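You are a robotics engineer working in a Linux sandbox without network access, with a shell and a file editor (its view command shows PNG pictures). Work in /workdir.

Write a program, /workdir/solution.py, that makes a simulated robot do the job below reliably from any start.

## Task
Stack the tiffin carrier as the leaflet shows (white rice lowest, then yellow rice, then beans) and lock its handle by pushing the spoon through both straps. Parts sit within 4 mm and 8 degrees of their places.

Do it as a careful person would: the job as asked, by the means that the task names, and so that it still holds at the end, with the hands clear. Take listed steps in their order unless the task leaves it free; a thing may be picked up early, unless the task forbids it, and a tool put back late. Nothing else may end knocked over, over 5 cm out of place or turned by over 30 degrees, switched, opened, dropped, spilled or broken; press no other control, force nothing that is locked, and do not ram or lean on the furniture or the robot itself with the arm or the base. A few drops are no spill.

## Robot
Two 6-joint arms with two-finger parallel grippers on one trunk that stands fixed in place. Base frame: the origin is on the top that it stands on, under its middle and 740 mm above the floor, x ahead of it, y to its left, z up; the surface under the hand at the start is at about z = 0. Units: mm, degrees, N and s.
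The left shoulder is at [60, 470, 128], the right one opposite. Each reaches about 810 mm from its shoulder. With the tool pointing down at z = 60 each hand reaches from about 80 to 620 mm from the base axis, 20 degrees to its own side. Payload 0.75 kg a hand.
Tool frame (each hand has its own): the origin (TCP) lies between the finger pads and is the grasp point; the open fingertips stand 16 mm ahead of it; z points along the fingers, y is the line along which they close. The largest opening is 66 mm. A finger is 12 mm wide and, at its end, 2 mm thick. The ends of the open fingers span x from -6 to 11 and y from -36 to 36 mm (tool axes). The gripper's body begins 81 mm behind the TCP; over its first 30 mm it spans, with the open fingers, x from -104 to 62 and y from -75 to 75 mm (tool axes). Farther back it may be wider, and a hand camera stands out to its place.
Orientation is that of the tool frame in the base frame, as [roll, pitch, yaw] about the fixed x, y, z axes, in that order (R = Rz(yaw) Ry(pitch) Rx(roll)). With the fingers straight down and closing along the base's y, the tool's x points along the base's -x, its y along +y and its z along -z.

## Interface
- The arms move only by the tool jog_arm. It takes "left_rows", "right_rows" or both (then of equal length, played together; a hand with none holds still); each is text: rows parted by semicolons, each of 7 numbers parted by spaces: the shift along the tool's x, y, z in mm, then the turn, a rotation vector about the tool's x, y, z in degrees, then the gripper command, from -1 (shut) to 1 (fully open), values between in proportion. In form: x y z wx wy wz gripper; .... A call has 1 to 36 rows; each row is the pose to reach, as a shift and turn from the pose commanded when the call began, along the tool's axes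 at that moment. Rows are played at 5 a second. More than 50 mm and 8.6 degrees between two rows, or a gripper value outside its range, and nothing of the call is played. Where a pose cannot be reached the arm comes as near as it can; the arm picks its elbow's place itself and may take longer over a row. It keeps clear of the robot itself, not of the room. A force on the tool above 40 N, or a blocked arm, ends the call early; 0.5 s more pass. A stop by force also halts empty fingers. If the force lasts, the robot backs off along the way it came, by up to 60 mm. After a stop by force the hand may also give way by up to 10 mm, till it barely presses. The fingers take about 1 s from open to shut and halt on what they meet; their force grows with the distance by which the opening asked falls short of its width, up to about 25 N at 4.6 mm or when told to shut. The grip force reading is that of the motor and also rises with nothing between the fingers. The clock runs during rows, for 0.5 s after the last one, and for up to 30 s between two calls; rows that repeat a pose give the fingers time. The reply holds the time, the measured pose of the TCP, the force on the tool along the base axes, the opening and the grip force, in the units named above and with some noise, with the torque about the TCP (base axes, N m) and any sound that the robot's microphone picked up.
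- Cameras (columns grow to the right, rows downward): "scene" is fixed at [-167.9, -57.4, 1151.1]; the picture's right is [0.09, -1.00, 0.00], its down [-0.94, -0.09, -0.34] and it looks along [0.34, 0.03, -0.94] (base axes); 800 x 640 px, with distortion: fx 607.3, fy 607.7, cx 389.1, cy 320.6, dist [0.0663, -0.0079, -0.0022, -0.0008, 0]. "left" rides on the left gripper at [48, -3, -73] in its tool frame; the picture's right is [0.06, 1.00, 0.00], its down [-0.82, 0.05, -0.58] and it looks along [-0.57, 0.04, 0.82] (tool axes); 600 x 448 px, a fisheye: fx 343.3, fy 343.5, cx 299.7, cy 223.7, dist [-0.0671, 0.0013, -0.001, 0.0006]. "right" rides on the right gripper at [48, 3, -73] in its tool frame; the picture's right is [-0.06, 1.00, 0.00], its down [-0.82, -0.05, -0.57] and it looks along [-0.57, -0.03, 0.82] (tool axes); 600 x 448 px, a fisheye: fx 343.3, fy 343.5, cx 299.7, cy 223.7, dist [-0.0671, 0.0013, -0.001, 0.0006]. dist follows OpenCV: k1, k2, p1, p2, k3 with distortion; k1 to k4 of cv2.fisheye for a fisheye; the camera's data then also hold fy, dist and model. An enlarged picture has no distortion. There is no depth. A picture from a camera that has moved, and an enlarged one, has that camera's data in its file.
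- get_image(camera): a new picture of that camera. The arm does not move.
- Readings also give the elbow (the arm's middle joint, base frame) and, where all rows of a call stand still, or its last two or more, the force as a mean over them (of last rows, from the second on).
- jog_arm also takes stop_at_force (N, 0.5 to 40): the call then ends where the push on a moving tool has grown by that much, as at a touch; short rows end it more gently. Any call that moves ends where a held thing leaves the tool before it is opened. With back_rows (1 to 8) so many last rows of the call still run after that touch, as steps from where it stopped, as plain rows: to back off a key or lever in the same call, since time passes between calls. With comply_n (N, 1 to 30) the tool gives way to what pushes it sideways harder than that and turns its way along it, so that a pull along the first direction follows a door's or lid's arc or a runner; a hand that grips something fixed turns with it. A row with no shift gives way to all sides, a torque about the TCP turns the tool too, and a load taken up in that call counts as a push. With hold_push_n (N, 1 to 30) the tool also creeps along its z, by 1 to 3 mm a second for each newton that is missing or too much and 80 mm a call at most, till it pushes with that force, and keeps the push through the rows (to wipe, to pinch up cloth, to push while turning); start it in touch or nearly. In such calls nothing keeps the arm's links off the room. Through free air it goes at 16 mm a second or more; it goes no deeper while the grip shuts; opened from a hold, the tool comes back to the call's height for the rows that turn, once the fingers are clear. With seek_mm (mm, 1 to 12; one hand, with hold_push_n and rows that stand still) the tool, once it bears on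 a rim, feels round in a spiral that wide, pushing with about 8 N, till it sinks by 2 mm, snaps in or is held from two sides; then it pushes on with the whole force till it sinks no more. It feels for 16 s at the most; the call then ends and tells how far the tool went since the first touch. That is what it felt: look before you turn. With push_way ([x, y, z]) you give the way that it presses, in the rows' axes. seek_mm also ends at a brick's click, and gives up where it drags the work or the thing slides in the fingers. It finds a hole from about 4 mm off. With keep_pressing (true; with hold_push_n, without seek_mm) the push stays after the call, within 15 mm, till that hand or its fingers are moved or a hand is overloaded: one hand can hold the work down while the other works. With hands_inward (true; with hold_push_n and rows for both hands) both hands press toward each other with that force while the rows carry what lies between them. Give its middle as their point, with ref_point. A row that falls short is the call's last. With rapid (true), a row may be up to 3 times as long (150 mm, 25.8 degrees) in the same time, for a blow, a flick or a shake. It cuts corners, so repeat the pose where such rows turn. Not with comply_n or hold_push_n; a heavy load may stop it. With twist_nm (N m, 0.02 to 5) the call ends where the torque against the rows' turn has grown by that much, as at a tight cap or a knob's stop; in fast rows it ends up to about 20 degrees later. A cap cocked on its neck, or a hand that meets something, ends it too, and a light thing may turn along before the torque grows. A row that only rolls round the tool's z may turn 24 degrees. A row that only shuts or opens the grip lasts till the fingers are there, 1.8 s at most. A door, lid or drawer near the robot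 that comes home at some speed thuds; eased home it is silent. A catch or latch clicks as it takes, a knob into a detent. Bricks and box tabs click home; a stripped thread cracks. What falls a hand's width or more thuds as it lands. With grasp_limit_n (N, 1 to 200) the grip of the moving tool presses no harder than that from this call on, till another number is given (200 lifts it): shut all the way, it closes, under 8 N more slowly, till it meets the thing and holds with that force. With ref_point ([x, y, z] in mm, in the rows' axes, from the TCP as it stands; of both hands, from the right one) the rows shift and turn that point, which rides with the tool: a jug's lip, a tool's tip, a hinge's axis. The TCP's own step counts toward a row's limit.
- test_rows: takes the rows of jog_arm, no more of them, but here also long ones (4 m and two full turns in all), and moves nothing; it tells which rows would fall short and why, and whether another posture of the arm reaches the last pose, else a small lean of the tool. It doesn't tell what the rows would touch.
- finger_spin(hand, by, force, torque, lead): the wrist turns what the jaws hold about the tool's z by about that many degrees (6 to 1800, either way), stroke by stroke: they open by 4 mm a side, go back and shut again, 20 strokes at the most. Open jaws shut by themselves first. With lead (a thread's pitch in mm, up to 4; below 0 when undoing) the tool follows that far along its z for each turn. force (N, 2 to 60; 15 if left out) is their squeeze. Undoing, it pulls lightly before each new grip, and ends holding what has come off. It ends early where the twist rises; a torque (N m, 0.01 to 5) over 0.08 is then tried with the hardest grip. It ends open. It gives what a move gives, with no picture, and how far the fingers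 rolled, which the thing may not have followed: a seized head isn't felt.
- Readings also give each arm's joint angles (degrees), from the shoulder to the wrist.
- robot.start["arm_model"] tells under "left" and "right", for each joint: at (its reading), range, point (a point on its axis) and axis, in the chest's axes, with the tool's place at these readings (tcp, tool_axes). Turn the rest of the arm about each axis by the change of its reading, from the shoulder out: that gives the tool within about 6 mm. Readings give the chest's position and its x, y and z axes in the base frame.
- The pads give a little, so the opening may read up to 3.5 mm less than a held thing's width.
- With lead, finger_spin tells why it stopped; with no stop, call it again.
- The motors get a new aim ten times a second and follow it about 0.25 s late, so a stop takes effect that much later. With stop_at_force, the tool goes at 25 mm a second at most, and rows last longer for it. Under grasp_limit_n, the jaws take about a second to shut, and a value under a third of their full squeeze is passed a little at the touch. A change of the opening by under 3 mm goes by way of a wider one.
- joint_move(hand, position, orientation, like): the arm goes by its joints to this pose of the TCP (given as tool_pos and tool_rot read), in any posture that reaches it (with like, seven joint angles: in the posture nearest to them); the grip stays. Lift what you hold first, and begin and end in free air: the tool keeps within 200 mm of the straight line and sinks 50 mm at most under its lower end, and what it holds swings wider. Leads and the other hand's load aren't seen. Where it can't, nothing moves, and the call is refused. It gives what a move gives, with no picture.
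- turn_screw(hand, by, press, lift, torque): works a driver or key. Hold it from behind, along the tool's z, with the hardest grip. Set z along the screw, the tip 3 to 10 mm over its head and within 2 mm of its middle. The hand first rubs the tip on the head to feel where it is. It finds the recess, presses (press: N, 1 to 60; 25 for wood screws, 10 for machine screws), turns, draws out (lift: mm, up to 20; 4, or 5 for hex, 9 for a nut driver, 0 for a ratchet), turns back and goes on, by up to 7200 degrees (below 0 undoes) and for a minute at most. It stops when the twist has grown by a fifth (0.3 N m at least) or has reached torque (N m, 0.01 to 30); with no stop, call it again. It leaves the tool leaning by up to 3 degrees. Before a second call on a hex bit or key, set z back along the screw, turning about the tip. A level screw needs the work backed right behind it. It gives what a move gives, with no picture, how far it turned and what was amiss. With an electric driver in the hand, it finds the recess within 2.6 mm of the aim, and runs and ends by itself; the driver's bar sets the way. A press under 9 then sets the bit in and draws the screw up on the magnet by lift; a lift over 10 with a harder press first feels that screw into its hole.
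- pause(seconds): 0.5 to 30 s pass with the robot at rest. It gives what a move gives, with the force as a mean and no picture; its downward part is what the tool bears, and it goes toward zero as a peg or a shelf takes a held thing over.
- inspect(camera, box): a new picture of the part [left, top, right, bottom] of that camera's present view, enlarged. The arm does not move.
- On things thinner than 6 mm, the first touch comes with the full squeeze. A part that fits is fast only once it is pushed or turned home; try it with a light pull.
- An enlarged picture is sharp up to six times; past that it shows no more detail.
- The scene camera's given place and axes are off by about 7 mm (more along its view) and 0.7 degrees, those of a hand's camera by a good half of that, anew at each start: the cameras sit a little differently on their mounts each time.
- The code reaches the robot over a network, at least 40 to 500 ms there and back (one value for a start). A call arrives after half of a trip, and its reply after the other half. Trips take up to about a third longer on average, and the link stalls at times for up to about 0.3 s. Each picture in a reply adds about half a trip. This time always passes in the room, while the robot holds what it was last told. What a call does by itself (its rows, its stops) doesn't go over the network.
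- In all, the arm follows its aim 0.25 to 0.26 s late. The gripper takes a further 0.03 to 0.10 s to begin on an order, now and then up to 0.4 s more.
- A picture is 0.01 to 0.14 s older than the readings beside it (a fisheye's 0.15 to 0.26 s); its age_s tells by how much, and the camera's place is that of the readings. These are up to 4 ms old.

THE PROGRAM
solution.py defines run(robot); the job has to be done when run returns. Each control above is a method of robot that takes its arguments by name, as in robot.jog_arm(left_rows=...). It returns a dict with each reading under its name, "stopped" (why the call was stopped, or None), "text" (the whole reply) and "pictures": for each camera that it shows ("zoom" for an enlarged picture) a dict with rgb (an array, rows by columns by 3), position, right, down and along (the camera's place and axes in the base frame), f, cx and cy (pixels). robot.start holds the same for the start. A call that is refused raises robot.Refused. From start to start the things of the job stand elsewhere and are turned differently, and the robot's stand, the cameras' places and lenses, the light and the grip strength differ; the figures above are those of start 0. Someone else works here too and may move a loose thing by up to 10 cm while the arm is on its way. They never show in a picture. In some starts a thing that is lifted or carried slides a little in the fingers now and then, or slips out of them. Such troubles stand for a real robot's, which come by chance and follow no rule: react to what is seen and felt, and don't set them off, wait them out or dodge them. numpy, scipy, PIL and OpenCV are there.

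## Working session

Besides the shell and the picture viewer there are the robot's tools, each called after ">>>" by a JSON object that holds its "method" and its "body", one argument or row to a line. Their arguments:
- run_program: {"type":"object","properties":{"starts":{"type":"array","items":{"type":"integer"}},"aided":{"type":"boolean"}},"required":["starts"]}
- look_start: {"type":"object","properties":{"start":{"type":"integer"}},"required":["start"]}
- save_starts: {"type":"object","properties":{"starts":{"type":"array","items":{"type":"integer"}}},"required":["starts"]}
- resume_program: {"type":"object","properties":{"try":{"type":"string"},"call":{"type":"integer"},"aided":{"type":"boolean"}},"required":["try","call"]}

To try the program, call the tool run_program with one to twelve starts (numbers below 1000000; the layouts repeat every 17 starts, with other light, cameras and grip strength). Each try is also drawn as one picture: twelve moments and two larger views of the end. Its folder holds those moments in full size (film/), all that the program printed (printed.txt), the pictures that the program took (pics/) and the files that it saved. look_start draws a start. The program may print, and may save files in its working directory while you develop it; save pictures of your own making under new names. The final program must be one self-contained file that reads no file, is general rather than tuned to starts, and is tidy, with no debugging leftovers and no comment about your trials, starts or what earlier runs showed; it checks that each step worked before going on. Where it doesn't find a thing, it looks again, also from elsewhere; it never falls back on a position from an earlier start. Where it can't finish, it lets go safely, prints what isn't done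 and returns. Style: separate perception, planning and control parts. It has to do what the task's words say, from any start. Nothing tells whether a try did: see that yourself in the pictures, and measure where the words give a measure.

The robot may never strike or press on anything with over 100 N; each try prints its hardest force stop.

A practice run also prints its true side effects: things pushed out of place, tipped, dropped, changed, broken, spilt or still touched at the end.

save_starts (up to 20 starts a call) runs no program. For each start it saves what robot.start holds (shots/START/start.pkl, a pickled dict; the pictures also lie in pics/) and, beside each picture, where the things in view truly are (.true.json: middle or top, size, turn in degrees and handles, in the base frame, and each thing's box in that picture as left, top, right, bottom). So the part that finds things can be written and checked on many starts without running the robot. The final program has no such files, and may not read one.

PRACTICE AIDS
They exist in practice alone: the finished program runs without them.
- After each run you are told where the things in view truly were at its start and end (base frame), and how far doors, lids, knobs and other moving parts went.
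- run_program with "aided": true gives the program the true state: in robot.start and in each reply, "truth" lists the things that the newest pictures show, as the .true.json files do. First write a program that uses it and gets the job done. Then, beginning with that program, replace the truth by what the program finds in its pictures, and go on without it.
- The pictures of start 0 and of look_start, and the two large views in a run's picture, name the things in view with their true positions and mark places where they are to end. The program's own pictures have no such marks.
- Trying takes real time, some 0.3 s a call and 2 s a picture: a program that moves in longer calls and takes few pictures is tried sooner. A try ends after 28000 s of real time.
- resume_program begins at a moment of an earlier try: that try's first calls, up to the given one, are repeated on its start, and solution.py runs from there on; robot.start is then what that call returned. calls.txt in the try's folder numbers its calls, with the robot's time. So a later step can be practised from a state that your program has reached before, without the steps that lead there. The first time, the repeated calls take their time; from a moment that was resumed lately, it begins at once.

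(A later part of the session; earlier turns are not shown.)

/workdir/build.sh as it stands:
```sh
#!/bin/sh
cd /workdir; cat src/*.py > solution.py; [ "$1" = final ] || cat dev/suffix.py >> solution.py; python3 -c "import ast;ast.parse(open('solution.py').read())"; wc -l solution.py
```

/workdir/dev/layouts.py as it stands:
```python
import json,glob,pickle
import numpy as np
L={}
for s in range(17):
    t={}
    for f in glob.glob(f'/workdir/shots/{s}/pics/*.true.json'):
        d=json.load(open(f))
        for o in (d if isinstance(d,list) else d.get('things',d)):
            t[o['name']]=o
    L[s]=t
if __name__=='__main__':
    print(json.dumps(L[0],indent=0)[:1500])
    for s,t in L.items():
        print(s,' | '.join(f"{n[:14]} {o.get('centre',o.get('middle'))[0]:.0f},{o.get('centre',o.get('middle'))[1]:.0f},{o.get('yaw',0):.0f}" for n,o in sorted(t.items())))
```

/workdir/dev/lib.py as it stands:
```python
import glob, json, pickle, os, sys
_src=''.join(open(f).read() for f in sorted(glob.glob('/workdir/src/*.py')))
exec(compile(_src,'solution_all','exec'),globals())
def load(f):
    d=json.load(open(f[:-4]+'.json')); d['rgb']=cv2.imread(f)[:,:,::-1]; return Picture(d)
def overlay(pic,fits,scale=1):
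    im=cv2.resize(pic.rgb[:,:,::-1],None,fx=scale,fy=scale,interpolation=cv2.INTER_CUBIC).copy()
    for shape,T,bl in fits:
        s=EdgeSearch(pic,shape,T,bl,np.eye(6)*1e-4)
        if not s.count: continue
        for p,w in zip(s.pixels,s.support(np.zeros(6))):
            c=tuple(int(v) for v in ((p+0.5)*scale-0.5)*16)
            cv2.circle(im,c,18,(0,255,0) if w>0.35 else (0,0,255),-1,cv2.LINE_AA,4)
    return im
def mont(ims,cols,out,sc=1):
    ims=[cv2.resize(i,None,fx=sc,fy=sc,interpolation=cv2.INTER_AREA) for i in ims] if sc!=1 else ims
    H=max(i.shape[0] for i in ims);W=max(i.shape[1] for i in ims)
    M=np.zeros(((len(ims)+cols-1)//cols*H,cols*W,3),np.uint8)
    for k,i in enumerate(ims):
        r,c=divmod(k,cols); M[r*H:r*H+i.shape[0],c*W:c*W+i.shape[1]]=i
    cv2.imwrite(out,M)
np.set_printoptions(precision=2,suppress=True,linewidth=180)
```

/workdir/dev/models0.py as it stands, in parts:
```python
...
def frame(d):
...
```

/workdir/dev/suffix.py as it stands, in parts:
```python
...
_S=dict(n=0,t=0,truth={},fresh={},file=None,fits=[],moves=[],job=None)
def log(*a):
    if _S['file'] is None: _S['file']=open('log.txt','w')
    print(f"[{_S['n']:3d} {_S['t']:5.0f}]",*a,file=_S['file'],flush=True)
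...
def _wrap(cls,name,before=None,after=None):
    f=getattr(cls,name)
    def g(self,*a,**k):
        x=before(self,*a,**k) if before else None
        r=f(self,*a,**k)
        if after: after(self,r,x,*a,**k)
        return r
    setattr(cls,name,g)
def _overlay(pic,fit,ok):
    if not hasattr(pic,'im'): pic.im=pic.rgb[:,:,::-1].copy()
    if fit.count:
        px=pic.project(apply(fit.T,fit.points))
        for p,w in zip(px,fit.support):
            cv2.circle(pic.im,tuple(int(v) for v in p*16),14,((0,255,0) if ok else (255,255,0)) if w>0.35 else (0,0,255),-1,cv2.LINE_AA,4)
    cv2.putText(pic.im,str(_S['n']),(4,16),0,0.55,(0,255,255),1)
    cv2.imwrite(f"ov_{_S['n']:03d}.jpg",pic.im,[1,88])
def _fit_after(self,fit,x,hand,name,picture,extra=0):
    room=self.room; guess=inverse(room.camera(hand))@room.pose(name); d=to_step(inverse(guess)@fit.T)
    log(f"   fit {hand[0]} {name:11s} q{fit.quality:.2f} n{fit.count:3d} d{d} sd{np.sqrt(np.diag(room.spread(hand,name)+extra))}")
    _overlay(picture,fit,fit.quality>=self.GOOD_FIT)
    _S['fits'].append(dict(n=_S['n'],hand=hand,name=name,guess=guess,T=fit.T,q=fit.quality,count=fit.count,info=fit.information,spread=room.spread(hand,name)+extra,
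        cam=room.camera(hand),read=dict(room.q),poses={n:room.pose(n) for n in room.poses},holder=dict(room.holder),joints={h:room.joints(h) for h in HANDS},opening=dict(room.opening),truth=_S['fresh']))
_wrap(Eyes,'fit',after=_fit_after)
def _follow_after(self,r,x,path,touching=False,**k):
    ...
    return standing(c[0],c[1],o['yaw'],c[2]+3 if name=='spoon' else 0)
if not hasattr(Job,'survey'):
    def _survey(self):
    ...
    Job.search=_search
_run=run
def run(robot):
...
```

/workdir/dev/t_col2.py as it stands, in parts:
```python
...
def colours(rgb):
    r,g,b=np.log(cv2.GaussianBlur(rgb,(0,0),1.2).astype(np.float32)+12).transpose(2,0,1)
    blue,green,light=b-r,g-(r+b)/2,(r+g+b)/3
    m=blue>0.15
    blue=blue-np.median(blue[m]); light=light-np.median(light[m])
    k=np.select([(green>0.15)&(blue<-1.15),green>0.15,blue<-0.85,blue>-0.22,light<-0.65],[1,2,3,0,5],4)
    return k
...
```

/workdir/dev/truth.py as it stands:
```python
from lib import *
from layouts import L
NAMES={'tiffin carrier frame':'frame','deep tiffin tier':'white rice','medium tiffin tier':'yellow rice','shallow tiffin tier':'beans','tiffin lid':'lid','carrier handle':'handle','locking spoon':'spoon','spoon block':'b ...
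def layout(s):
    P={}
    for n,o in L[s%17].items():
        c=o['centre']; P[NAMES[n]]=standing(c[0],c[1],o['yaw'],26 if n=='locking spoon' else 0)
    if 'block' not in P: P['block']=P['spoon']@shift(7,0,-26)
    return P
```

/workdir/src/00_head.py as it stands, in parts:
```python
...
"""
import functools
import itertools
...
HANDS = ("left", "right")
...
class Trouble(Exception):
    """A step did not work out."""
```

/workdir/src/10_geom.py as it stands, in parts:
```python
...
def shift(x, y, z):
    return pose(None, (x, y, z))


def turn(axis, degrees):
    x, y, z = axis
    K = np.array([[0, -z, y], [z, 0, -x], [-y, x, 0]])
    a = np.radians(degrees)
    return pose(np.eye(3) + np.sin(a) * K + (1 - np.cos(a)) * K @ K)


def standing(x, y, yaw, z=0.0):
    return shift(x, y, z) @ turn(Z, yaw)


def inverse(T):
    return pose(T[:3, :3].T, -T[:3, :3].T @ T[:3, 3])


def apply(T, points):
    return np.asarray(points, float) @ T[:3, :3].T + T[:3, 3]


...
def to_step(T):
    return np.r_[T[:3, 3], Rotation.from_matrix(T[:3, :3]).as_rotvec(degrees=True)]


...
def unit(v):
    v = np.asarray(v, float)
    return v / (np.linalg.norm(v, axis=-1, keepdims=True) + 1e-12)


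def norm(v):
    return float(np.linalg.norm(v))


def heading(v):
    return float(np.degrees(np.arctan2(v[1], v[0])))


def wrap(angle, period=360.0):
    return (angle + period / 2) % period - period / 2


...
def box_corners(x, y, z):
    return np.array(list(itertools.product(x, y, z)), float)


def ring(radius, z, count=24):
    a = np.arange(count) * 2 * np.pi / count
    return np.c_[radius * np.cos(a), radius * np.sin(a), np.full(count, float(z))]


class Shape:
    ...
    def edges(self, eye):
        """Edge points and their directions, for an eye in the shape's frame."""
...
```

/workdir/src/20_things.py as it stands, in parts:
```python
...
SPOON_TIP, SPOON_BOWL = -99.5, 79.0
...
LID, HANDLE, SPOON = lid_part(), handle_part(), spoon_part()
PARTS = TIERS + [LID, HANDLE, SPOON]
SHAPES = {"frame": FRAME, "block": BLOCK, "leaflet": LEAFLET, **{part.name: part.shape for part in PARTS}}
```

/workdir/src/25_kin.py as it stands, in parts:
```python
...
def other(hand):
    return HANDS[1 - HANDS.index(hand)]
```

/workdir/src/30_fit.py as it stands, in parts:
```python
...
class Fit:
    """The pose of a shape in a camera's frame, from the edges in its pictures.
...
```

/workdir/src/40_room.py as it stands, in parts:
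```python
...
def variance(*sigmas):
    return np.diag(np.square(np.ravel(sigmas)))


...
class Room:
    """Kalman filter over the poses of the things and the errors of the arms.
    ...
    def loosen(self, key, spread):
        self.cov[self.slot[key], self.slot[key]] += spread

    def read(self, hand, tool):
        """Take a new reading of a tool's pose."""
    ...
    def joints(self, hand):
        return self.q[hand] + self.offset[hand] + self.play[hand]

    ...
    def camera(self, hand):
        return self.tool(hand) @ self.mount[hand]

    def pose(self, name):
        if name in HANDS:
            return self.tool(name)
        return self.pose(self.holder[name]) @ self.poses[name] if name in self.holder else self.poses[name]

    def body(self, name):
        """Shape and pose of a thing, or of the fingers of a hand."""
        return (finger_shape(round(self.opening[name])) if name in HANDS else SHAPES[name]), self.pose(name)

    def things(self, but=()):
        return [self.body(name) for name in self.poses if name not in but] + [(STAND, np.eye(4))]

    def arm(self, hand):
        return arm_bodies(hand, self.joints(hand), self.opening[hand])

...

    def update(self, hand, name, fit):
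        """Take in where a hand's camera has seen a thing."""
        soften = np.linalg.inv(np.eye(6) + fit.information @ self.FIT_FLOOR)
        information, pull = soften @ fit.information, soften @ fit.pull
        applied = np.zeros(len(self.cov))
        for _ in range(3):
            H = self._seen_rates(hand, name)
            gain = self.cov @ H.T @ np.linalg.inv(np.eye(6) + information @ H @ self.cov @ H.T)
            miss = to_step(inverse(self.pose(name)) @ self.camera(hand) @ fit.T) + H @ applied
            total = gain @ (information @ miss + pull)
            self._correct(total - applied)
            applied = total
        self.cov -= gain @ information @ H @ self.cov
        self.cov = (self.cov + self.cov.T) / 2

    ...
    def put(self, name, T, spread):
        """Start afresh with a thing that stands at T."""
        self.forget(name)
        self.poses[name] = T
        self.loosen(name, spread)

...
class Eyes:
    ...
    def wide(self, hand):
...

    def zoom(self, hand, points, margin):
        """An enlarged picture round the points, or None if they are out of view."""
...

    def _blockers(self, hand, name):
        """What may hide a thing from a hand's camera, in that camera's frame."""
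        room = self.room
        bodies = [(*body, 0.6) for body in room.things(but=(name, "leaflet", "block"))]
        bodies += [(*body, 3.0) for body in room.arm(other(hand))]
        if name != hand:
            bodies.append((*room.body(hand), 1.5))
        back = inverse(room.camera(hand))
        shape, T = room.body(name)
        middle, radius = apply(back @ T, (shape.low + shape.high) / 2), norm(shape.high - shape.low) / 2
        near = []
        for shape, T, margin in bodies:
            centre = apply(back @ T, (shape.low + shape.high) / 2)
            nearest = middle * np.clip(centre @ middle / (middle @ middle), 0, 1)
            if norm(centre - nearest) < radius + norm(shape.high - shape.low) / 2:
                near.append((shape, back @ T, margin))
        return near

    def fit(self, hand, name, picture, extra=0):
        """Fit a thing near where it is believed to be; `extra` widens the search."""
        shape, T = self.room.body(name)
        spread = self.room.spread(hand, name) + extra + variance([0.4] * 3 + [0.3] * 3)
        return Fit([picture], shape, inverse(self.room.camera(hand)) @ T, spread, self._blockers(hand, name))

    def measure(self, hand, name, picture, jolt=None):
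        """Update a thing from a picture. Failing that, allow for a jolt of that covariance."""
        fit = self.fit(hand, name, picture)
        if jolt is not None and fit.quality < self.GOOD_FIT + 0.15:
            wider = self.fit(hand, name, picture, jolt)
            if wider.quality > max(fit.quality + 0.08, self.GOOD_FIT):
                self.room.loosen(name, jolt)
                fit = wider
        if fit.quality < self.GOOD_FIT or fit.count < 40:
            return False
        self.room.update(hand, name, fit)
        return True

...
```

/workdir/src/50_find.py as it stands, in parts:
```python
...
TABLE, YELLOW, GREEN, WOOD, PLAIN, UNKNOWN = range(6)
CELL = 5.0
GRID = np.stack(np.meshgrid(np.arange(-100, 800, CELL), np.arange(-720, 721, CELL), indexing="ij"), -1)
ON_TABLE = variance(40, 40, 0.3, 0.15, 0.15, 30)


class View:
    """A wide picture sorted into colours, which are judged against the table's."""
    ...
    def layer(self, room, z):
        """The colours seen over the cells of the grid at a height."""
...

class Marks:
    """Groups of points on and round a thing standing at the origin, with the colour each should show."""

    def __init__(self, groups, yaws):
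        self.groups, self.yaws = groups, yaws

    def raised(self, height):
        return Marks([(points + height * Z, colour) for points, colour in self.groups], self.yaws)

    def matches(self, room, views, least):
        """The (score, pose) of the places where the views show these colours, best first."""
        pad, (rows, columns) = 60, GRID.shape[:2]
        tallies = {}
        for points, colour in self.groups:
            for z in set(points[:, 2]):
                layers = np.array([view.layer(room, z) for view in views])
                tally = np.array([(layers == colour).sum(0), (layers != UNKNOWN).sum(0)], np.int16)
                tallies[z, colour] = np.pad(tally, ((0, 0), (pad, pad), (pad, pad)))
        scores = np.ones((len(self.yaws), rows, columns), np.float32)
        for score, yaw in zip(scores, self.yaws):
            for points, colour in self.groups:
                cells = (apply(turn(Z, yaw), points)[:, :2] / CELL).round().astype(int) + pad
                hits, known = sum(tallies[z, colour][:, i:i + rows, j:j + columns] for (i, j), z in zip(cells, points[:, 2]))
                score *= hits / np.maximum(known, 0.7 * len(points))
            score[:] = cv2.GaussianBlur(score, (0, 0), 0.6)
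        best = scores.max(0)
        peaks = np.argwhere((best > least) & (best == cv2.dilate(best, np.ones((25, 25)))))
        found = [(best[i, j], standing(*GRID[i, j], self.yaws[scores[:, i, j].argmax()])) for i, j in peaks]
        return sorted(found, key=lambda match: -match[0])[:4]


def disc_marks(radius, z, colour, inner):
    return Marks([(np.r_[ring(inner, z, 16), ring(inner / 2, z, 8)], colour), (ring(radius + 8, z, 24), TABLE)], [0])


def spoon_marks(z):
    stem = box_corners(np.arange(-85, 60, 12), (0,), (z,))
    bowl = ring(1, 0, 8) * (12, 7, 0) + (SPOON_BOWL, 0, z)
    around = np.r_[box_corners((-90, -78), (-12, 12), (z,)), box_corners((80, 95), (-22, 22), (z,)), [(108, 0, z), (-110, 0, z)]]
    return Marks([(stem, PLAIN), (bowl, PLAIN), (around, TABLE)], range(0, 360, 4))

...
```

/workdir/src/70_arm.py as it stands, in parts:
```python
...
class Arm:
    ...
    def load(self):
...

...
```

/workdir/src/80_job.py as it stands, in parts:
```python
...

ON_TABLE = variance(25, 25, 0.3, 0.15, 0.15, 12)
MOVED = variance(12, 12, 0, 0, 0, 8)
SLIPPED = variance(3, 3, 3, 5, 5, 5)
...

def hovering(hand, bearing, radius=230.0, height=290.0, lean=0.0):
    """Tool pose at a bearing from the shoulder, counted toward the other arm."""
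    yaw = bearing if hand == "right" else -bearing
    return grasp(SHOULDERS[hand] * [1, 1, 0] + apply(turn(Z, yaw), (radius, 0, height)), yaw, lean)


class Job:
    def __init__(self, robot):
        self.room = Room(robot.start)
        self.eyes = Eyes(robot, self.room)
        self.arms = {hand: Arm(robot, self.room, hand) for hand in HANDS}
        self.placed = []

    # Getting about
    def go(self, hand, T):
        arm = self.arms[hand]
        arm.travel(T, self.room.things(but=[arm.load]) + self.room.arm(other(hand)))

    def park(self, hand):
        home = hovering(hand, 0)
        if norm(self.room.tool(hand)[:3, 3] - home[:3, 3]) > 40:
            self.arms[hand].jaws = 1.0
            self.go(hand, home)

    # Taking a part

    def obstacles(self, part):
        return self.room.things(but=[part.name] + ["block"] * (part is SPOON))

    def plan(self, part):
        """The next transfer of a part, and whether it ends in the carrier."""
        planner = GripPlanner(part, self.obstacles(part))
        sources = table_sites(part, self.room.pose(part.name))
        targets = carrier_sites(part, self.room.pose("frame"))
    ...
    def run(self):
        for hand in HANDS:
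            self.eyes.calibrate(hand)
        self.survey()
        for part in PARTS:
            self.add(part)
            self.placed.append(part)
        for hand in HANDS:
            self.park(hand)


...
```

```bash
cd /workdir && python3 - <<'E'
p='src/40_room.py'; s=open(p).read()
a=s.index("    def _blockers(self, hand, name):"); b=s.index("    def measure(self")
s=s[:a]+s[b:]
s=s.replace('''    def update(self, hand, name, fit):''','''    def _blockers(self, hand, name):
        """What may hide a thing from a hand's camera, in that camera's frame."""
        bodies = [(*body, 0.6) for body in self.things(but=(name, "leaflet", "block"))]
        bodies += [(*body, 3.0) for body in self.arm(other(hand))]
        if name != hand:
            bodies.append((*self.body(hand), 1.5))
        back = inverse(self.camera(hand))
        shape, T = self.body(name)
        middle, radius = apply(back @ T, (shape.low + shape.high) / 2), norm(shape.high - shape.low) / 2
        near = []
        for shape, T, margin in bodies:
            centre = apply(back @ T, (shape.low + shape.high) / 2)
            nearest = middle * np.clip(centre @ middle / (middle @ middle), 0, 1)
            if norm(centre - nearest) < radius + norm(shape.high - shape.low) / 2:
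                near.append((shape, back @ T, margin))
        return near

    def fit(self, hand, name, picture, spread):
        """Fit a thing in a hand's picture, within a spread round where it is believed to be."""
        shape, T = self.body(name)
        spread = spread + variance([0.4] * 3 + [0.3] * 3)
        return Fit([picture], shape, inverse(self.camera(hand)) @ T, spread, self._blockers(hand, name))

    def update(self, hand, name, fit):''')
s=s.replace('''    def measure(self, hand, name, picture, jolt=None):
        """Update a thing from a picture. Failing that, allow for a jolt of that covariance."""
        fit = self.fit(hand, name, picture)
        if jolt is not None and fit.quality < self.GOOD_FIT + 0.15:
            wider = self.fit(hand, name, picture, jolt)
            if wider.quality > max(fit.quality + 0.08, self.GOOD_FIT):
                self.room.loosen(name, jolt)
                fit = wider
        if fit.quality < self.GOOD_FIT or fit.count < 40:
''','''    def measure(self, hand, name, picture, jolt=None, least=GOOD_FIT):
        """Update a thing from a picture. Failing that, allow for a jolt of that covariance."""
        spread = self.room.spread(hand, name)
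        fit = self.room.fit(hand, name, picture, spread)
        if jolt is not None and fit.quality < least + 0.15:
            wider = self.room.fit(hand, name, picture, spread + jolt)
            if wider.quality > max(fit.quality + 0.08, least):
                self.room.loosen(name, jolt)
                fit = wider
        if fit.quality < least or fit.count < 40:
''')
open(p,'w').write(s)
p='src/00_head.py'; s=open(p).read()
s=s.replace("import functools","import copy\nimport functools"); open(p,'w').write(s)
p='src/80_job.py'; s=open(p).read()
s=s.replace("ON_TABLE = variance(25, 25, 0.3, 0.15, 0.15, 12)\n","")
s=s.replace('''        self.placed = []
''','''        self.finder = Finder(self.room, self.eyes)
        self.placed = []
''')
s=s.replace('''    # Taking a part
''','''    # Finding things

    def survey(self, wanted):
        """Look over the table with both hands, from further and further places, till all are found."""
        for radius, height, lean, bearings in SURVEY_ROUNDS:
            for hand in HANDS:
                self.park(other(hand))
                for bearing in bearings:
                    if not wanted:
                        return
                    self.arms[hand].jaws = 1.0
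                    self.go(hand, hovering(hand, bearing, radius, height, lean))
                    self.finder.scan(hand, wanted)
        if wanted:
            raise Trouble("not found: " + ", ".join(sorted(wanted)))

    def search(self, name):
        self.survey({name})

    # Taking a part
''')
s=s.replace('''        self.survey()
''','''        self.survey({"frame", *(part.name for part in PARTS)})
        self.finder.place_leaflet()
''')
s=s.replace('''

def hovering(''','''SURVEY_ROUNDS = [(230, 290, -15, (0, 25, 50, 75, 100)), (300, 300, 0, (-15, 12, 37, 62, 87)),
                 (170, 280, -25, (110, 85, 60, 35, 10, -15))]


def hovering(''',1)
open(p,'w').write(s)

p='src/50_find.py'; s=open(p).read()
s=s[:s.index("class Marks:")]+'''class Marks:
    """Groups of points on and round a standing thing, with the colour that each should show.

    `rest` is the thing's pose over the spot that it stands on, `yaws` are the
    turns in which the colours are tried, and `turns` those that only its edges tell.
    """

    def __init__(self, name, groups, yaws=(0,), turns=(0,), rest=np.eye(4)):
        self.name, self.groups, self.yaws, self.turns, self.rest = name, groups, yaws, turns, rest
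        self.middle = groups[0][0].mean(0)

    def on_carrier(self, height):
        """The frame, as it looks with this thing uppermost in it."""
        groups = [(points + height * Z, colour) for points, colour in self.groups]
        return Marks("frame", groups, self.yaws, LOOP_TURNS if len(self.yaws) == 1 else (0,))

    def matches(self, room, views, least):
        """The (score, spot) of the places where the views show these colours."""
        pad, (rows, columns) = 60, GRID.shape[:2]
        tallies = {}
        for points, colour in self.groups:
            for z in set(points[:, 2]):
                layers = np.array([view.layer(room, z) for view in views])
                tally = np.array([(layers == colour).sum(0), (layers != UNKNOWN).sum(0)], np.int16)
                tallies[z, colour] = np.pad(tally, ((0, 0), (pad, pad), (pad, pad)))
        scores = np.ones((len(self.yaws), rows, columns), np.float32)
        for score, yaw in zip(scores, self.yaws):
            for points, colour in self.groups:
                cells = (apply(turn(Z, yaw), points)[:, :2] / CELL).round().astype(int) + pad
                hits, known = sum(tallies[z, colour][:, i:i + rows, j:j + columns]
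                                  for (i, j), z in zip(cells, points[:, 2]))
                score *= hits / np.maximum(known, 0.8 * len(points))
            score[:] = cv2.GaussianBlur(score, (0, 0), 0.6)
        best = scores.max(0)
        peaks = np.argwhere((best > least) & (best == cv2.dilate(best, np.ones((25, 25)))))
        return [(best[i, j], standing(*GRID[i, j], self.yaws[scores[:, i, j].argmax()])) for i, j in peaks]


def disc_marks(name, colour, inner, outer, z, turns=LOOP_TURNS):
    inside = np.r_[ring(inner, z, 16), ring(inner / 2, z, 8)]
    return Marks(name, [(inside, colour), (ring(outer, z, 24), TABLE)], turns=turns)


def spoon_marks(rest, *more):
    z = round(rest[2, 3])
    stem = box_corners(np.arange(-85, 60, 12), (0,), (z,))
    bowl = ring(1, 0, 8) * (12, 7, 0) + (SPOON_BOWL, 0, z)
    around = np.r_[box_corners((-90, -78), (-12, 12), (z,)), box_corners((80, 95), (-23, 23), (z,)),
                   box_corners((-110, 110), (0,), (z,))]
    return Marks("spoon", [(np.r_[stem, bowl], PLAIN), (around, TABLE), *more], range(0, 360, 4), rest=rest)


MARKS = [
    disc_marks("frame", PLAIN, 49, 66, 3),
    disc_marks("white rice", PLAIN, 44, 61, 58),
    disc_marks("yellow rice", YELLOW, 32, 64, 48),
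    disc_marks("beans", GREEN, 32, 64, 40),
    disc_marks("lid", PLAIN, 45, 61, 6, turns=(0,)),
    Marks("handle", [(box_corners(np.linspace(-60, 60, 9), (-11, 0, 11), (3,)), PLAIN),
                     (np.r_[box_corners(np.linspace(-66, 66, 7), (-25, 25), (3,)),
                            box_corners((-75, 75), (-12, 0, 12), (3,))], TABLE)], range(0, 180, 6)),
    spoon_marks(ON_BLOCK, (box_corners(np.linspace(-30, 45, 6), (-17, 17), (14,)), WOOD)),
    spoon_marks(SPOON.rest, (box_corners(np.linspace(-60, 45, 8), (-14, 14), (5,)), TABLE)),
]
LEAFLET_MARKS = Marks("leaflet", [
    (np.r_[box_corners(np.linspace(-200, 200, 11), (-85,), (15,)), box_corners((-200, 200), (-70,), (40,))], PLAIN),
    (box_corners(np.linspace(-200, 200, 11), (-108,), (0,)), TABLE),
    (box_corners((-220, 220), (-95, -85), (15,)), TABLE)], range(0, 360, 3))


class Finder:
    """Spots things by their colours in a wide picture and makes sure of them by their edges."""

    LIKELY, SURE, SAME_SIGHT = 0.68, 0.55, 0.11
    SPOTTED = np.diag([1 / 6 ** 2, 1 / 6 ** 2, 0, 0, 0, 1 / 5 ** 2])

    def __init__(self, room, eyes):
        self.room, self.eyes = room, eyes
        self.views = []

    def _marks(self, names):
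        stacked = [marks.on_carrier(self.room.poses[marks.name][2, 3]) for marks in MARKS[:-2]
                   if self.room.holder.get(marks.name) == "frame"]
        return [marks for marks in (stacked[-1:] or MARKS[:1]) + MARKS[1:] if marks.name in names]

    def _sight(self, hand, marks, spot):
        return unit(apply(inverse(self.room.camera(hand)) @ spot, marks.middle))

    def scan(self, hand, wanted):
        """Look for the wanted things in a hand's present view, and strike out those that are found."""
        room, tried = self.room, []
        view = View(hand, self.eyes.wide(hand), room.q[hand])
        self.views.append(view)
        for name in set(room.poses) - set(room.holder) - wanted - {"block", "leaflet"}:
            self.eyes.measure(hand, name, view.picture, least=self.SURE + 0.05)
        while wanted and len(tried) < 8:
            known = self._marks(set(room.poses) - set(room.holder) - wanted)
            taken = tried + [self._sight(hand, marks, room.pose(marks.name) @ inverse(marks.rest)) for marks in known]
            spotted = [(score, self._sight(hand, marks, spot), marks, spot) for marks in self._marks(wanted)
                       for score, spot in marks.matches(room, [view], self.LIKELY)]
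            spotted = [s for s in spotted if all(norm(s[1] - sight) > self.SAME_SIGHT for sight in taken)]
            if not spotted:
                break
            tried.append(max(spotted, key=lambda s: s[0])[1])
            wanted.discard(self._identify(hand, [s[2:] for s in spotted if norm(s[1] - tried[-1]) < self.SAME_SIGHT]))

    def _identify(self, hand, rivals):
        """Tell by the edges which of the (marks, spot) is there, if any, and enter it in the room."""
        guesses = [(marks.name, spot @ turn(Z, a) @ marks.rest) for marks, spot in rivals for a in marks.turns]
        picture = self.eyes.zoom(hand, np.concatenate([apply(T, SHAPES[name].skin) for name, T in guesses]), 12)
        best = (self.SURE, None)
        for name, T in guesses if picture else []:
            trial = copy.deepcopy(self.room)
            trial.put(name, T, ON_TABLE)
            fit = trial.fit(hand, name, picture, np.linalg.inv(np.linalg.inv(trial.spread(hand, name)) + self.SPOTTED))
            if fit.quality > best[0] and fit.count > 0.3 * len(SHAPES[name].points):
                best = (fit.quality, name, T, fit)
        if best[1]:
            _, name, T, fit = best
            self.room.put(name, T, ON_TABLE)
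            self.room.update(hand, name, fit)
            if name == "spoon" and np.isclose(T[2, 3], ON_BLOCK[2, 3]):
                self.room.put("block", self.room.pose(name) @ inverse(ON_BLOCK) @ shift(7, 0, 0), 0)
        return best[1]

    def place_leaflet(self):
        """Enter the leaflet, which is only in the way, where all views so far show it."""
        matches = LEAFLET_MARKS.matches(self.room, self.views, 0.5)
        if matches:
            self.room.put("leaflet", max(matches, key=lambda match: match[0])[1], 0)
        return bool(matches)
'''
s=s.replace("ON_TABLE = variance(40, 40, 0.3, 0.15, 0.15, 30)\n","ON_TABLE = variance(40, 40, 0.3, 0.15, 0.15, 30)\nON_BLOCK = shift(0, 0, 26)\nLOOP_TURNS = range(0, 180, 12)\n")
open(p,'w').write(s)

p='dev/suffix.py'; s=open(p).read()
s=s.replace('''def _fit_after(self,fit,x,hand,name,picture,extra=0):
    room=self.room; guess''','''def _fit_after(self,fit,x,hand,name,picture,spread):
    room=self; guess''')
s=s.replace('''    log(f"   fit {hand[0]}''','''    if room is not _S['job'].room:
        _S.setdefault('trials',[]).append((fit.quality,name,fit,picture)); return
    log(f"   fit {hand[0]}''')
s=s.replace("room.spread(hand,name)+extra","spread").replace("self.GOOD_FIT","Eyes.GOOD_FIT").replace("_wrap(Eyes,'fit'","_wrap(Room,'fit'")
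a=s.index("if not hasattr(Job,'survey')"); b=s.index("_run=run")
s=s[:a]+'''def _identify_after(self,r,x,hand,rivals):
    tr=_S.pop('trials',[]); out=''
    for n in {t[1] for t in tr}:
        q=sorted([t for t in tr if t[1]==n],key=lambda t:-t[0]); out+=f" {n}: n{q[0][2].count} "+' '.join(f'{t[0]:.2f}' for t in q[:4])
    log('== identify',r,rivals[0][1][:2,3],out)
    if tr: t=max(tr,key=lambda t:t[0]); _overlay(t[3],t[2],r)
_wrap(Finder,'_identify',after=_identify_after)
def _leaf_after(self,r,x):
    room=self.room
    log('== leaflet',sorted(round(float(m[0]),2) for m in LEAFLET_MARKS.matches(room,self.views,0.5)))
    log('== found',{n:[round(float(v),1) for v in (*room.pose(n)[:3,3],heading(room.pose(n)[:3,0]))] for n in room.poses})
    log('== offsets',room.offset)
    if _STOP=='survey': raise Trouble('survey only')
_wrap(Finder,'place_leaflet',after=_leaf_after)
_STOP='survey'
'''+s[b:]
open(p,'w').write(s)
E
./build.sh; cat > dev/chk_found.py <<'E'
from truth import *
import re
for d in sys.argv[1:]:
    s=int(re.search(r'start(\d+)',d).group(1)); P=layout(s); txt=open(d+'/log.txt').read()
    m=re.search(r'\[ *(\d+) +(\d+)\] == found (.*)',txt)
    if not m: print(s,'nothing'); continue
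    F=eval(m.group(3)); out=f"{s} calls{m.group(1)} t{m.group(2)}"
    for n in P:
        if n not in F: out+=f' {n[:4]} MISSING'; continue
        e=to_step(inverse(P[n])@standing(F[n][0],F[n][1],F[n][3]))
        out+=f" {n[:4]} {norm(e[:2]):.0f}/{0 if n=='lid' else wrap(e[5],360 if n in ('spoon','leaflet') else 180):.0f}"
    print(out,re.search(r'== leaflet (.*)',txt).group(1))
E
```

```text
1828 solution.py
```

>>> {"method": "run_program", "body": {
  "starts": [0,13,15,3]
}}

```text
start 0: the program ran to its end; ended at 54 s after 27 calls; force stops 0; side effects: none; picture: runs/014_start0/film.png
truly, at the start (base frame, mm): tiffin carrier frame middle [229.0, -57.0, 92.0], turned -44.0 degrees; deep tiffin tier middle [328.0, -232.0, 29.0], turned -95.0 degrees; medium tiffin tier middle [278.0, 173.0, 25.0], turned 11.0 degrees; shallow tiffin tier middle [408.0, -34.0, 21.0], turned 143.0 degrees; tiffin lid middle [309.0, -496.0, 12.0], turned 117.0 degrees; carrier handle middle [445.0, 255.0, 29.0], turned 108.0 degrees; locking spoon middle [193.0, -303.0, 23.0], turned -116.0 degrees; spoon block middle [190.0, -310.0, 12.0], turned -116.0 degrees; leaflet middle [595.0, -393.0, 133.0], turned -91.0 degrees
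truly, at the end (base frame, mm): tiffin carrier frame middle [229.0, -57.0, 92.0], turned -44.0 degrees; deep tiffin tier middle [328.0, -232.0, 29.0], turned -95.0 degrees; medium tiffin tier middle [278.0, 173.0, 25.0], turned 11.0 degrees; shallow tiffin tier middle [408.0, -34.0, 21.0], turned 143.0 degrees; tiffin lid middle [309.0, -496.0, 12.0], turned 117.0 degrees; carrier handle middle [445.0, 255.0, 29.0], turned 108.0 degrees; locking spoon middle [193.0, -303.0, 23.0], turned -116.0 degrees; spoon block middle [190.0, -310.0, 12.0], turned -116.0 degrees; leaflet middle [595.0, -393.0, 133.0], turned -91.0 degrees
Not done: survey only
calls 27 sim 52s real 87s

start 13: the program ran to its end; ended at 50 s after 26 calls; force stops 0; side effects: none; picture: runs/014_start13/film.png
truly, at the start (base frame, mm): tiffin carrier frame middle [499.0, 26.0, 92.0], turned -84.0 degrees; deep tiffin tier middle [170.0, -124.0, 29.0], turned -43.0 degrees; medium tiffin tier middle [236.0, 342.0, 25.0], turned 85.0 degrees; shallow tiffin tier middle [282.0, 112.0, 21.0], turned 86.0 degrees; tiffin lid middle [381.0, -358.0, 12.0], turned -48.0 degrees; carrier handle middle [405.0, 291.0, 29.0], turned 126.0 degrees; locking spoon middle [239.0, -398.0, 23.0], turned -109.0 degrees; leaflet middle [584.0, -310.0, 133.0], turned -88.0 degrees; spoon block middle [237.0, -405.0, 12.0], turned -109.0 degrees
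truly, at the end (base frame, mm): tiffin carrier frame middle [499.0, 26.0, 92.0], turned -84.0 degrees; deep tiffin tier middle [170.0, -124.0, 29.0], turned -43.0 degrees; medium tiffin tier middle [236.0, 342.0, 25.0], turned 85.0 degrees; shallow tiffin tier middle [282.0, 112.0, 21.0], turned 86.0 degrees; tiffin lid middle [381.0, -358.0, 12.0], turned -48.0 degrees; carrier handle middle [405.0, 291.0, 29.0], turned 126.0 degrees; locking spoon middle [239.0, -398.0, 23.0], turned -109.0 degrees; spoon block middle [237.0, -405.0, 12.0], turned -109.0 degrees; leaflet middle [584.0, -310.0, 133.0], turned -88.0 degrees
Not done: survey only
calls 26 sim 49s real 88s

start 15: the program ran to its end; ended at 64 s after 31 calls; force stops 0; side effects: none; picture: runs/014_start15/film.png
truly, at the start (base frame, mm): tiffin carrier frame middle [97.0, 143.0, 92.0], turned 43.0 degrees; deep tiffin tier middle [244.0, -63.0, 29.0], turned 84.0 degrees; medium tiffin tier middle [95.0, 312.0, 25.0], turned -172.0 degrees; shallow tiffin tier middle [263.0, 172.0, 21.0], turned -90.0 degrees; tiffin lid middle [269.0, -341.0, 12.0], turned 14.0 degrees; carrier handle middle [323.0, 339.0, 29.0], turned 19.0 degrees; locking spoon middle [118.0, -296.0, 23.0], turned -124.0 degrees; leaflet middle [492.0, -119.0, 133.0], turned -94.0 degrees; spoon block middle [114.0, -302.0, 12.0], turned -124.0 degrees
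truly, at the end (base frame, mm): tiffin carrier frame middle [97.0, 143.0, 92.0], turned 43.0 degrees; deep tiffin tier middle [244.0, -63.0, 29.0], turned 84.0 degrees; medium tiffin tier middle [95.0, 312.0, 25.0], turned -172.0 degrees; shallow tiffin tier middle [263.0, 172.0, 21.0], turned -90.0 degrees; tiffin lid middle [269.0, -341.0, 12.0], turned 14.0 degrees; carrier handle middle [323.0, 339.0, 29.0], turned 19.0 degrees; locking spoon middle [118.0, -296.0, 23.0], turned -124.0 degrees; spoon block middle [114.0, -302.0, 12.0], turned -124.0 degrees; leaflet middle [492.0, -119.0, 133.0], turned -94.0 degrees
Not done: survey only
calls 31 sim 63s real 105s

start 3: the program ran to its end; ended at 63 s after 29 calls; force stops 0; side effects: none; picture: runs/014_start3/film.png
truly, at the start (base frame, mm): tiffin carrier frame middle [406.0, -13.0, 92.0], turned 15.0 degrees; deep tiffin tier middle [227.0, -84.0, 29.0], turned 153.0 degrees; medium tiffin tier middle [484.0, 261.0, 25.0], turned 31.0 degrees; shallow tiffin tier middle [240.0, 141.0, 21.0], turned 124.0 degrees; tiffin lid middle [401.0, -355.0, 12.0], turned -90.0 degrees; carrier handle middle [595.0, 72.0, 29.0], turned -25.0 degrees; locking spoon middle [256.0, -310.0, 23.0], turned -120.0 degrees; leaflet middle [604.0, -248.0, 133.0], turned -93.0 degrees; spoon block middle [252.0, -316.0, 12.0], turned -120.0 degrees
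truly, at the end (base frame, mm): tiffin carrier frame middle [406.0, -13.0, 92.0], turned 15.0 degrees; deep tiffin tier middle [227.0, -84.0, 29.0], turned 153.0 degrees; medium tiffin tier middle [484.0, 261.0, 25.0], turned 31.0 degrees; shallow tiffin tier middle [240.0, 141.0, 21.0], turned 124.0 degrees; tiffin lid middle [401.0, -355.0, 12.0], turned -90.0 degrees; carrier handle middle [595.0, 72.0, 29.0], turned -25.0 degrees; locking spoon middle [256.0, -310.0, 23.0], turned -120.0 degrees; spoon block middle [252.0, -316.0, 12.0], turned -120.0 degrees; leaflet middle [604.0, -248.0, 133.0], turned -93.0 degrees
Not done: survey only
calls 29 sim 62s real 102s
```

```bash
cd /workdir/dev; python3 chk_found.py ../runs/014_*; grep -h identify ../runs/014_*/log.txt | cut -c1-170; ls -la --time-style=full-iso ../runs/014_*/log.txt | awk '{print $7,$9}'
```

```text
0 calls27 t52 fram 5/-0 whit 4/0 yell 9/-0 bean 8/-1 lid 5/0 hand 8/-1 spoo 3/-0 bloc 3/-0 leaf 1146/85 [0.51, 0.52, 0.55, 0.56, 0.56, 0.58, 0.59, 0.62, 0.62, 0.64, 0.65, 0.78, 0.81, 0.83, 0.86, 0.92]
13 calls26 t49 fram 4/-1 whit 3/0 yell 6/-0 bean 5/-0 lid 2/0 hand 5/-1 spoo 3/1 leaf 10/4 bloc 3/1 [0.52, 0.53, 0.55, 0.56, 0.56, 0.66, 0.76, 0.79, 0.9]
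15 calls31 t63 fram 6/0 whit 5/0 yell 7/1 bean 7/0 lid 2/0 hand 8/1 spoo 2/0 leaf 753/-2 bloc 2/0 [0.5, 0.51, 0.52, 0.52, 0.58, 0.63, 0.68, 0.82, 0.85, 0.85, 0.87, 0.89]
3 calls29 t62 fram 13/-1 whit 10/-2 yell 11/-2 bean 7/-1 lid 8/0 hand 15/-1 spoo 8/-1 leaf 4/0 bloc 22/-5 [0.52, 0.53, 0.54, 0.57, 0.58, 0.59, 0.59, 0.59, 0.61, 0.63, 0.65, 0.67, 0.68, 0.74, 0.77, 0.88]
[  8     7] == identify yellow rice [280. 195.]  yellow rice: n335 0.83 0.83 0.70 0.68
[ 11    14] == identify handle [440. 245.]  handle: n393 0.68
[ 14    18] == identify beans [395. -50.]  beans: n376 0.86 0.86 0.74 0.72
[ 17    24] == identify frame [215. -65.]  white rice: n401 0.29 0.29 0.29 0.28 frame: n575 0.68 0.68 0.68 0.44 lid: n231 0.23
[ 23    44] == identify lid [ 300. -495.]  white rice: n345 0.37 0.37 0.36 0.36 lid: n252 0.84
[ 24    44] == identify white rice [ 320. -230.]  white rice: n212 0.76 0.75 0.75 0.64
[ 27    52] == identify spoon [ 195. -300.]  spoon: n207 0.79
[  8    11] == identify yellow rice [225. 335.]  yellow rice: n399 0.85 0.84 0.68 0.67
[  9    11] == identify beans [285. 125.]  beans: n376 0.80 0.80 0.66 0.65
[ 12    20] == identify handle [410. 290.]  handle: n380 0.66
[ 13    20] == identify frame [500.  25.]  white rice: n232 0.28 0.28 0.27 0.26 frame: n360 0.65 0.65 0.65 0.36 lid: n177 0.26
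[ 16    28] == identify lid [ 365. -265.]  white rice: n289 0.23 0.22 0.22 0.21 lid: n226 0.81
[ 19    34] == identify white rice [ 175. -120.]  white rice: n391 0.75 0.75 0.62 0.61
[ 22    40] == identify None [ -40. -205.]  spoon: n0 0.00
[ 26    49] == identify spoon [ 235. -405.]  spoon: n207 0.84
[  8    12] == identify beans [260. 180.]  beans: n394 0.82 0.82 0.69 0.69
[  9    12] == identify handle [315. 340.]  handle: n263 0.65
[ 12    19] == identify frame [ 85. 150.]  white rice: n406 0.24 0.23 0.23 0.23 frame: n686 0.70 0.70 0.70 0.70 lid: n231 0.27
[ 15    29] == identify yellow rice [ 90. 305.]  yellow rice: n368 0.87 0.87 0.66 0.66
[ 18    36] == identify white rice [230. -65.]  white rice: n394 0.75 0.75 0.63 0.63
[ 21    43] == identify lid [ 250. -335.]  lid: n162 0.77
[ 31    63] == identify spoon [ 115. -295.]  spoon: n257 0.84
[  8    11] == identify beans [250. 185.]  beans: n388 0.84 0.84 0.69 0.68
[  9    11] == identify None [385. -15.]  lid: n0 0.00
[ 12    19] == identify yellow rice [485. 255.]  yellow rice: n410 0.84 0.84 0.68 0.68
[ 13    19] == identify handle [590.  60.]  handle: n381 0.65
[ 16    28] == identify frame [400. -20.]  white rice: n399 0.27 0.27 0.27 0.26 lid: n228 0.28 frame: n565 0.69 0.69 0.69 0.69
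[ 17    28] == identify None [ 360. -265.]  white rice: n232 0.26 0.23 0.23 0.23
[ 20    41] == identify white rice [220. -90.]  white rice: n397 0.73 0.73 0.59 0.58
[ 26    58] == identify spoon [ 265. -300.]  spoon: n207 0.76
[ 29    62] == identify lid [ 410. -355.]  lid: n233 0.83
16:20:05.554622929 ../runs/014_start0/log.txt
16:20:05.394622922 ../runs/014_start13/log.txt
16:20:24.158623714 ../runs/014_start15/log.txt
16:20:18.158623461 ../runs/014_start3/log.txt
```

```bash
cd /workdir/dev && cat > t_leaf2.py <<'E'
from truth import *
import re
def views(d):
    s=int(re.search(r'start(\d+)',d).group(1)); st=pickle.load(open(f'../shots/{s}/start.pkl','rb')); room=Room(st)
    txt=open(d+'/log.txt').read(); room.offset={h:np.array([float(v) for v in re.search(h+r"': array\(\[(.*?)\]",txt).group(1).split(',')]) for h in HANDS}
    V=[]
    for f in sorted(glob.glob(d+'/pics/*_left.png')+glob.glob(d+'/pics/*_right.png')):
        h='left' if 'left' in f else 'right'; p=load(f); V.append(View(h,p,joints(h,p.given_pose@inverse(room.given_mount[h]))))
    return s,room,V
face=np.concatenate([box_corners(np.linspace(-200,200,n),(y,),(z,)) for n,y,z in ((11,-84,20),(3,-60,60),(3,-10,140))])
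M=Marks("leaflet",[(face,PLAIN),(box_corners(np.linspace(-200,200,11),(-108,),(0,)),TABLE),
   (np.r_[box_corners((-221,221),(-84,),(20,)),box_corners((-221,221),(-60,),(60,))],TABLE)],range(-135,-44,3))
for d in sys.argv[1:]:
    s,room,V=views(d); P=layout(s)
    print(s,len(V),[(round(float(sc),2),to_step(inverse(P['leaflet'])@T)[[0,1,5]].round().tolist()) for sc,T in sorted(M.matches(room,V,0.3),key=lambda m:-m[0])[:4]])
E
python3 t_leaf2.py ../runs/014_*
```

```text
0 9 [(0.63, [-3.0, -15.0, -5.0]), (0.6, [182.0, 28.0, 34.0]), (0.57, [252.0, 9.0, 28.0]), (0.52, [-267.0, -655.0, -44.0])]
13 8 [(0.71, [-0.0, -14.0, -8.0]), (0.5, [-216.0, -607.0, -41.0]), (0.49, [-902.0, 243.0, -35.0]), (0.49, [-191.0, -17.0, 4.0])]
15 11 [(0.64, [-8.0, -13.0, -5.0]), (0.63, [-743.0, 172.0, -23.0]), (0.59, [-834.0, 185.0, -11.0]), (0.45, [389.0, -240.0, -32.0])]
3 9 [(0.62, [17.0, -3.0, 0.0]), (0.47, [-123.0, 5.0, -6.0]), (0.46, [-99.0, -650.0, -39.0]), (0.45, [427.0, 103.0, 15.0])]
```

```bash
cd /workdir && python3 - <<'E'
p='src/50_find.py'; s=open(p).read()
s=s.replace('''                layers = np.array([view.layer(room, z) for view in views])
                tally = np.array([(layers == colour).sum(0), (layers != UNKNOWN).sum(0)], np.int16)
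''','''                layer = np.min([view.layer(room, z) for view in views], 0)
                tally = np.array([layer == colour, layer != UNKNOWN], np.int16)
''')
s=s.replace('''        """The (score, spot) of the places where the views show these colours."""''','''        """The (score, spot) of the places that show these colours. Table in one view is table."""''')
open(p,'w').write(s)
E
cd dev; python3 t_leaf2.py ../runs/014_*; cat >> t_leaf2.py <<'E'
pal=np.array([(150,90,40),(0,220,255),(0,180,0),(20,80,170),(255,255,255),(0,0,0)],np.uint8)
ims=[]
for d in sys.argv[1:]:
    s,room,V=views(d); P=layout(s)
    for z in (0,20):
        im=pal[np.min([v.layer(room,z) for v in V],0)].copy()
        px=(apply(P['leaflet'],[(-210,-96,0),(210,-96,0),(210,96,0),(-210,96,0)])[:,:2]-GRID[0,0])/CELL
        cv2.polylines(im,[px[:,::-1].round().astype(np.int32)],True,(0,0,255)); ims.append(im)
mont(ims,4,'m0.png',1.6)
E
python3 t_leaf2.py ../runs/014_* >/dev/null
```

```text
0 9 [(1.0, [7.0, -5.0, 1.0]), (0.56, [-78.0, -6.0, -8.0]), (0.36, [-289.0, -250.0, 34.0]), (0.35, [-413.0, -557.0, 1.0])]
13 8 [(0.67, [-0.0, -14.0, -8.0]), (0.49, [-181.0, -13.0, -2.0]), (0.45, [-289.0, -394.0, 43.0]), (0.36, [7.0, -229.0, -23.0])]
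15 11 [(0.99, [1.0, 3.0, 1.0]), (0.34, [-636.0, 144.0, -11.0]), (0.31, [-132.0, -242.0, 46.0])]
3 9 [(0.92, [1.0, 11.0, 0.0]), (0.35, [174.0, -130.0, -15.0]), (0.34, [-192.0, -114.0, -42.0]), (0.33, [-46.0, -227.0, 33.0])]
```

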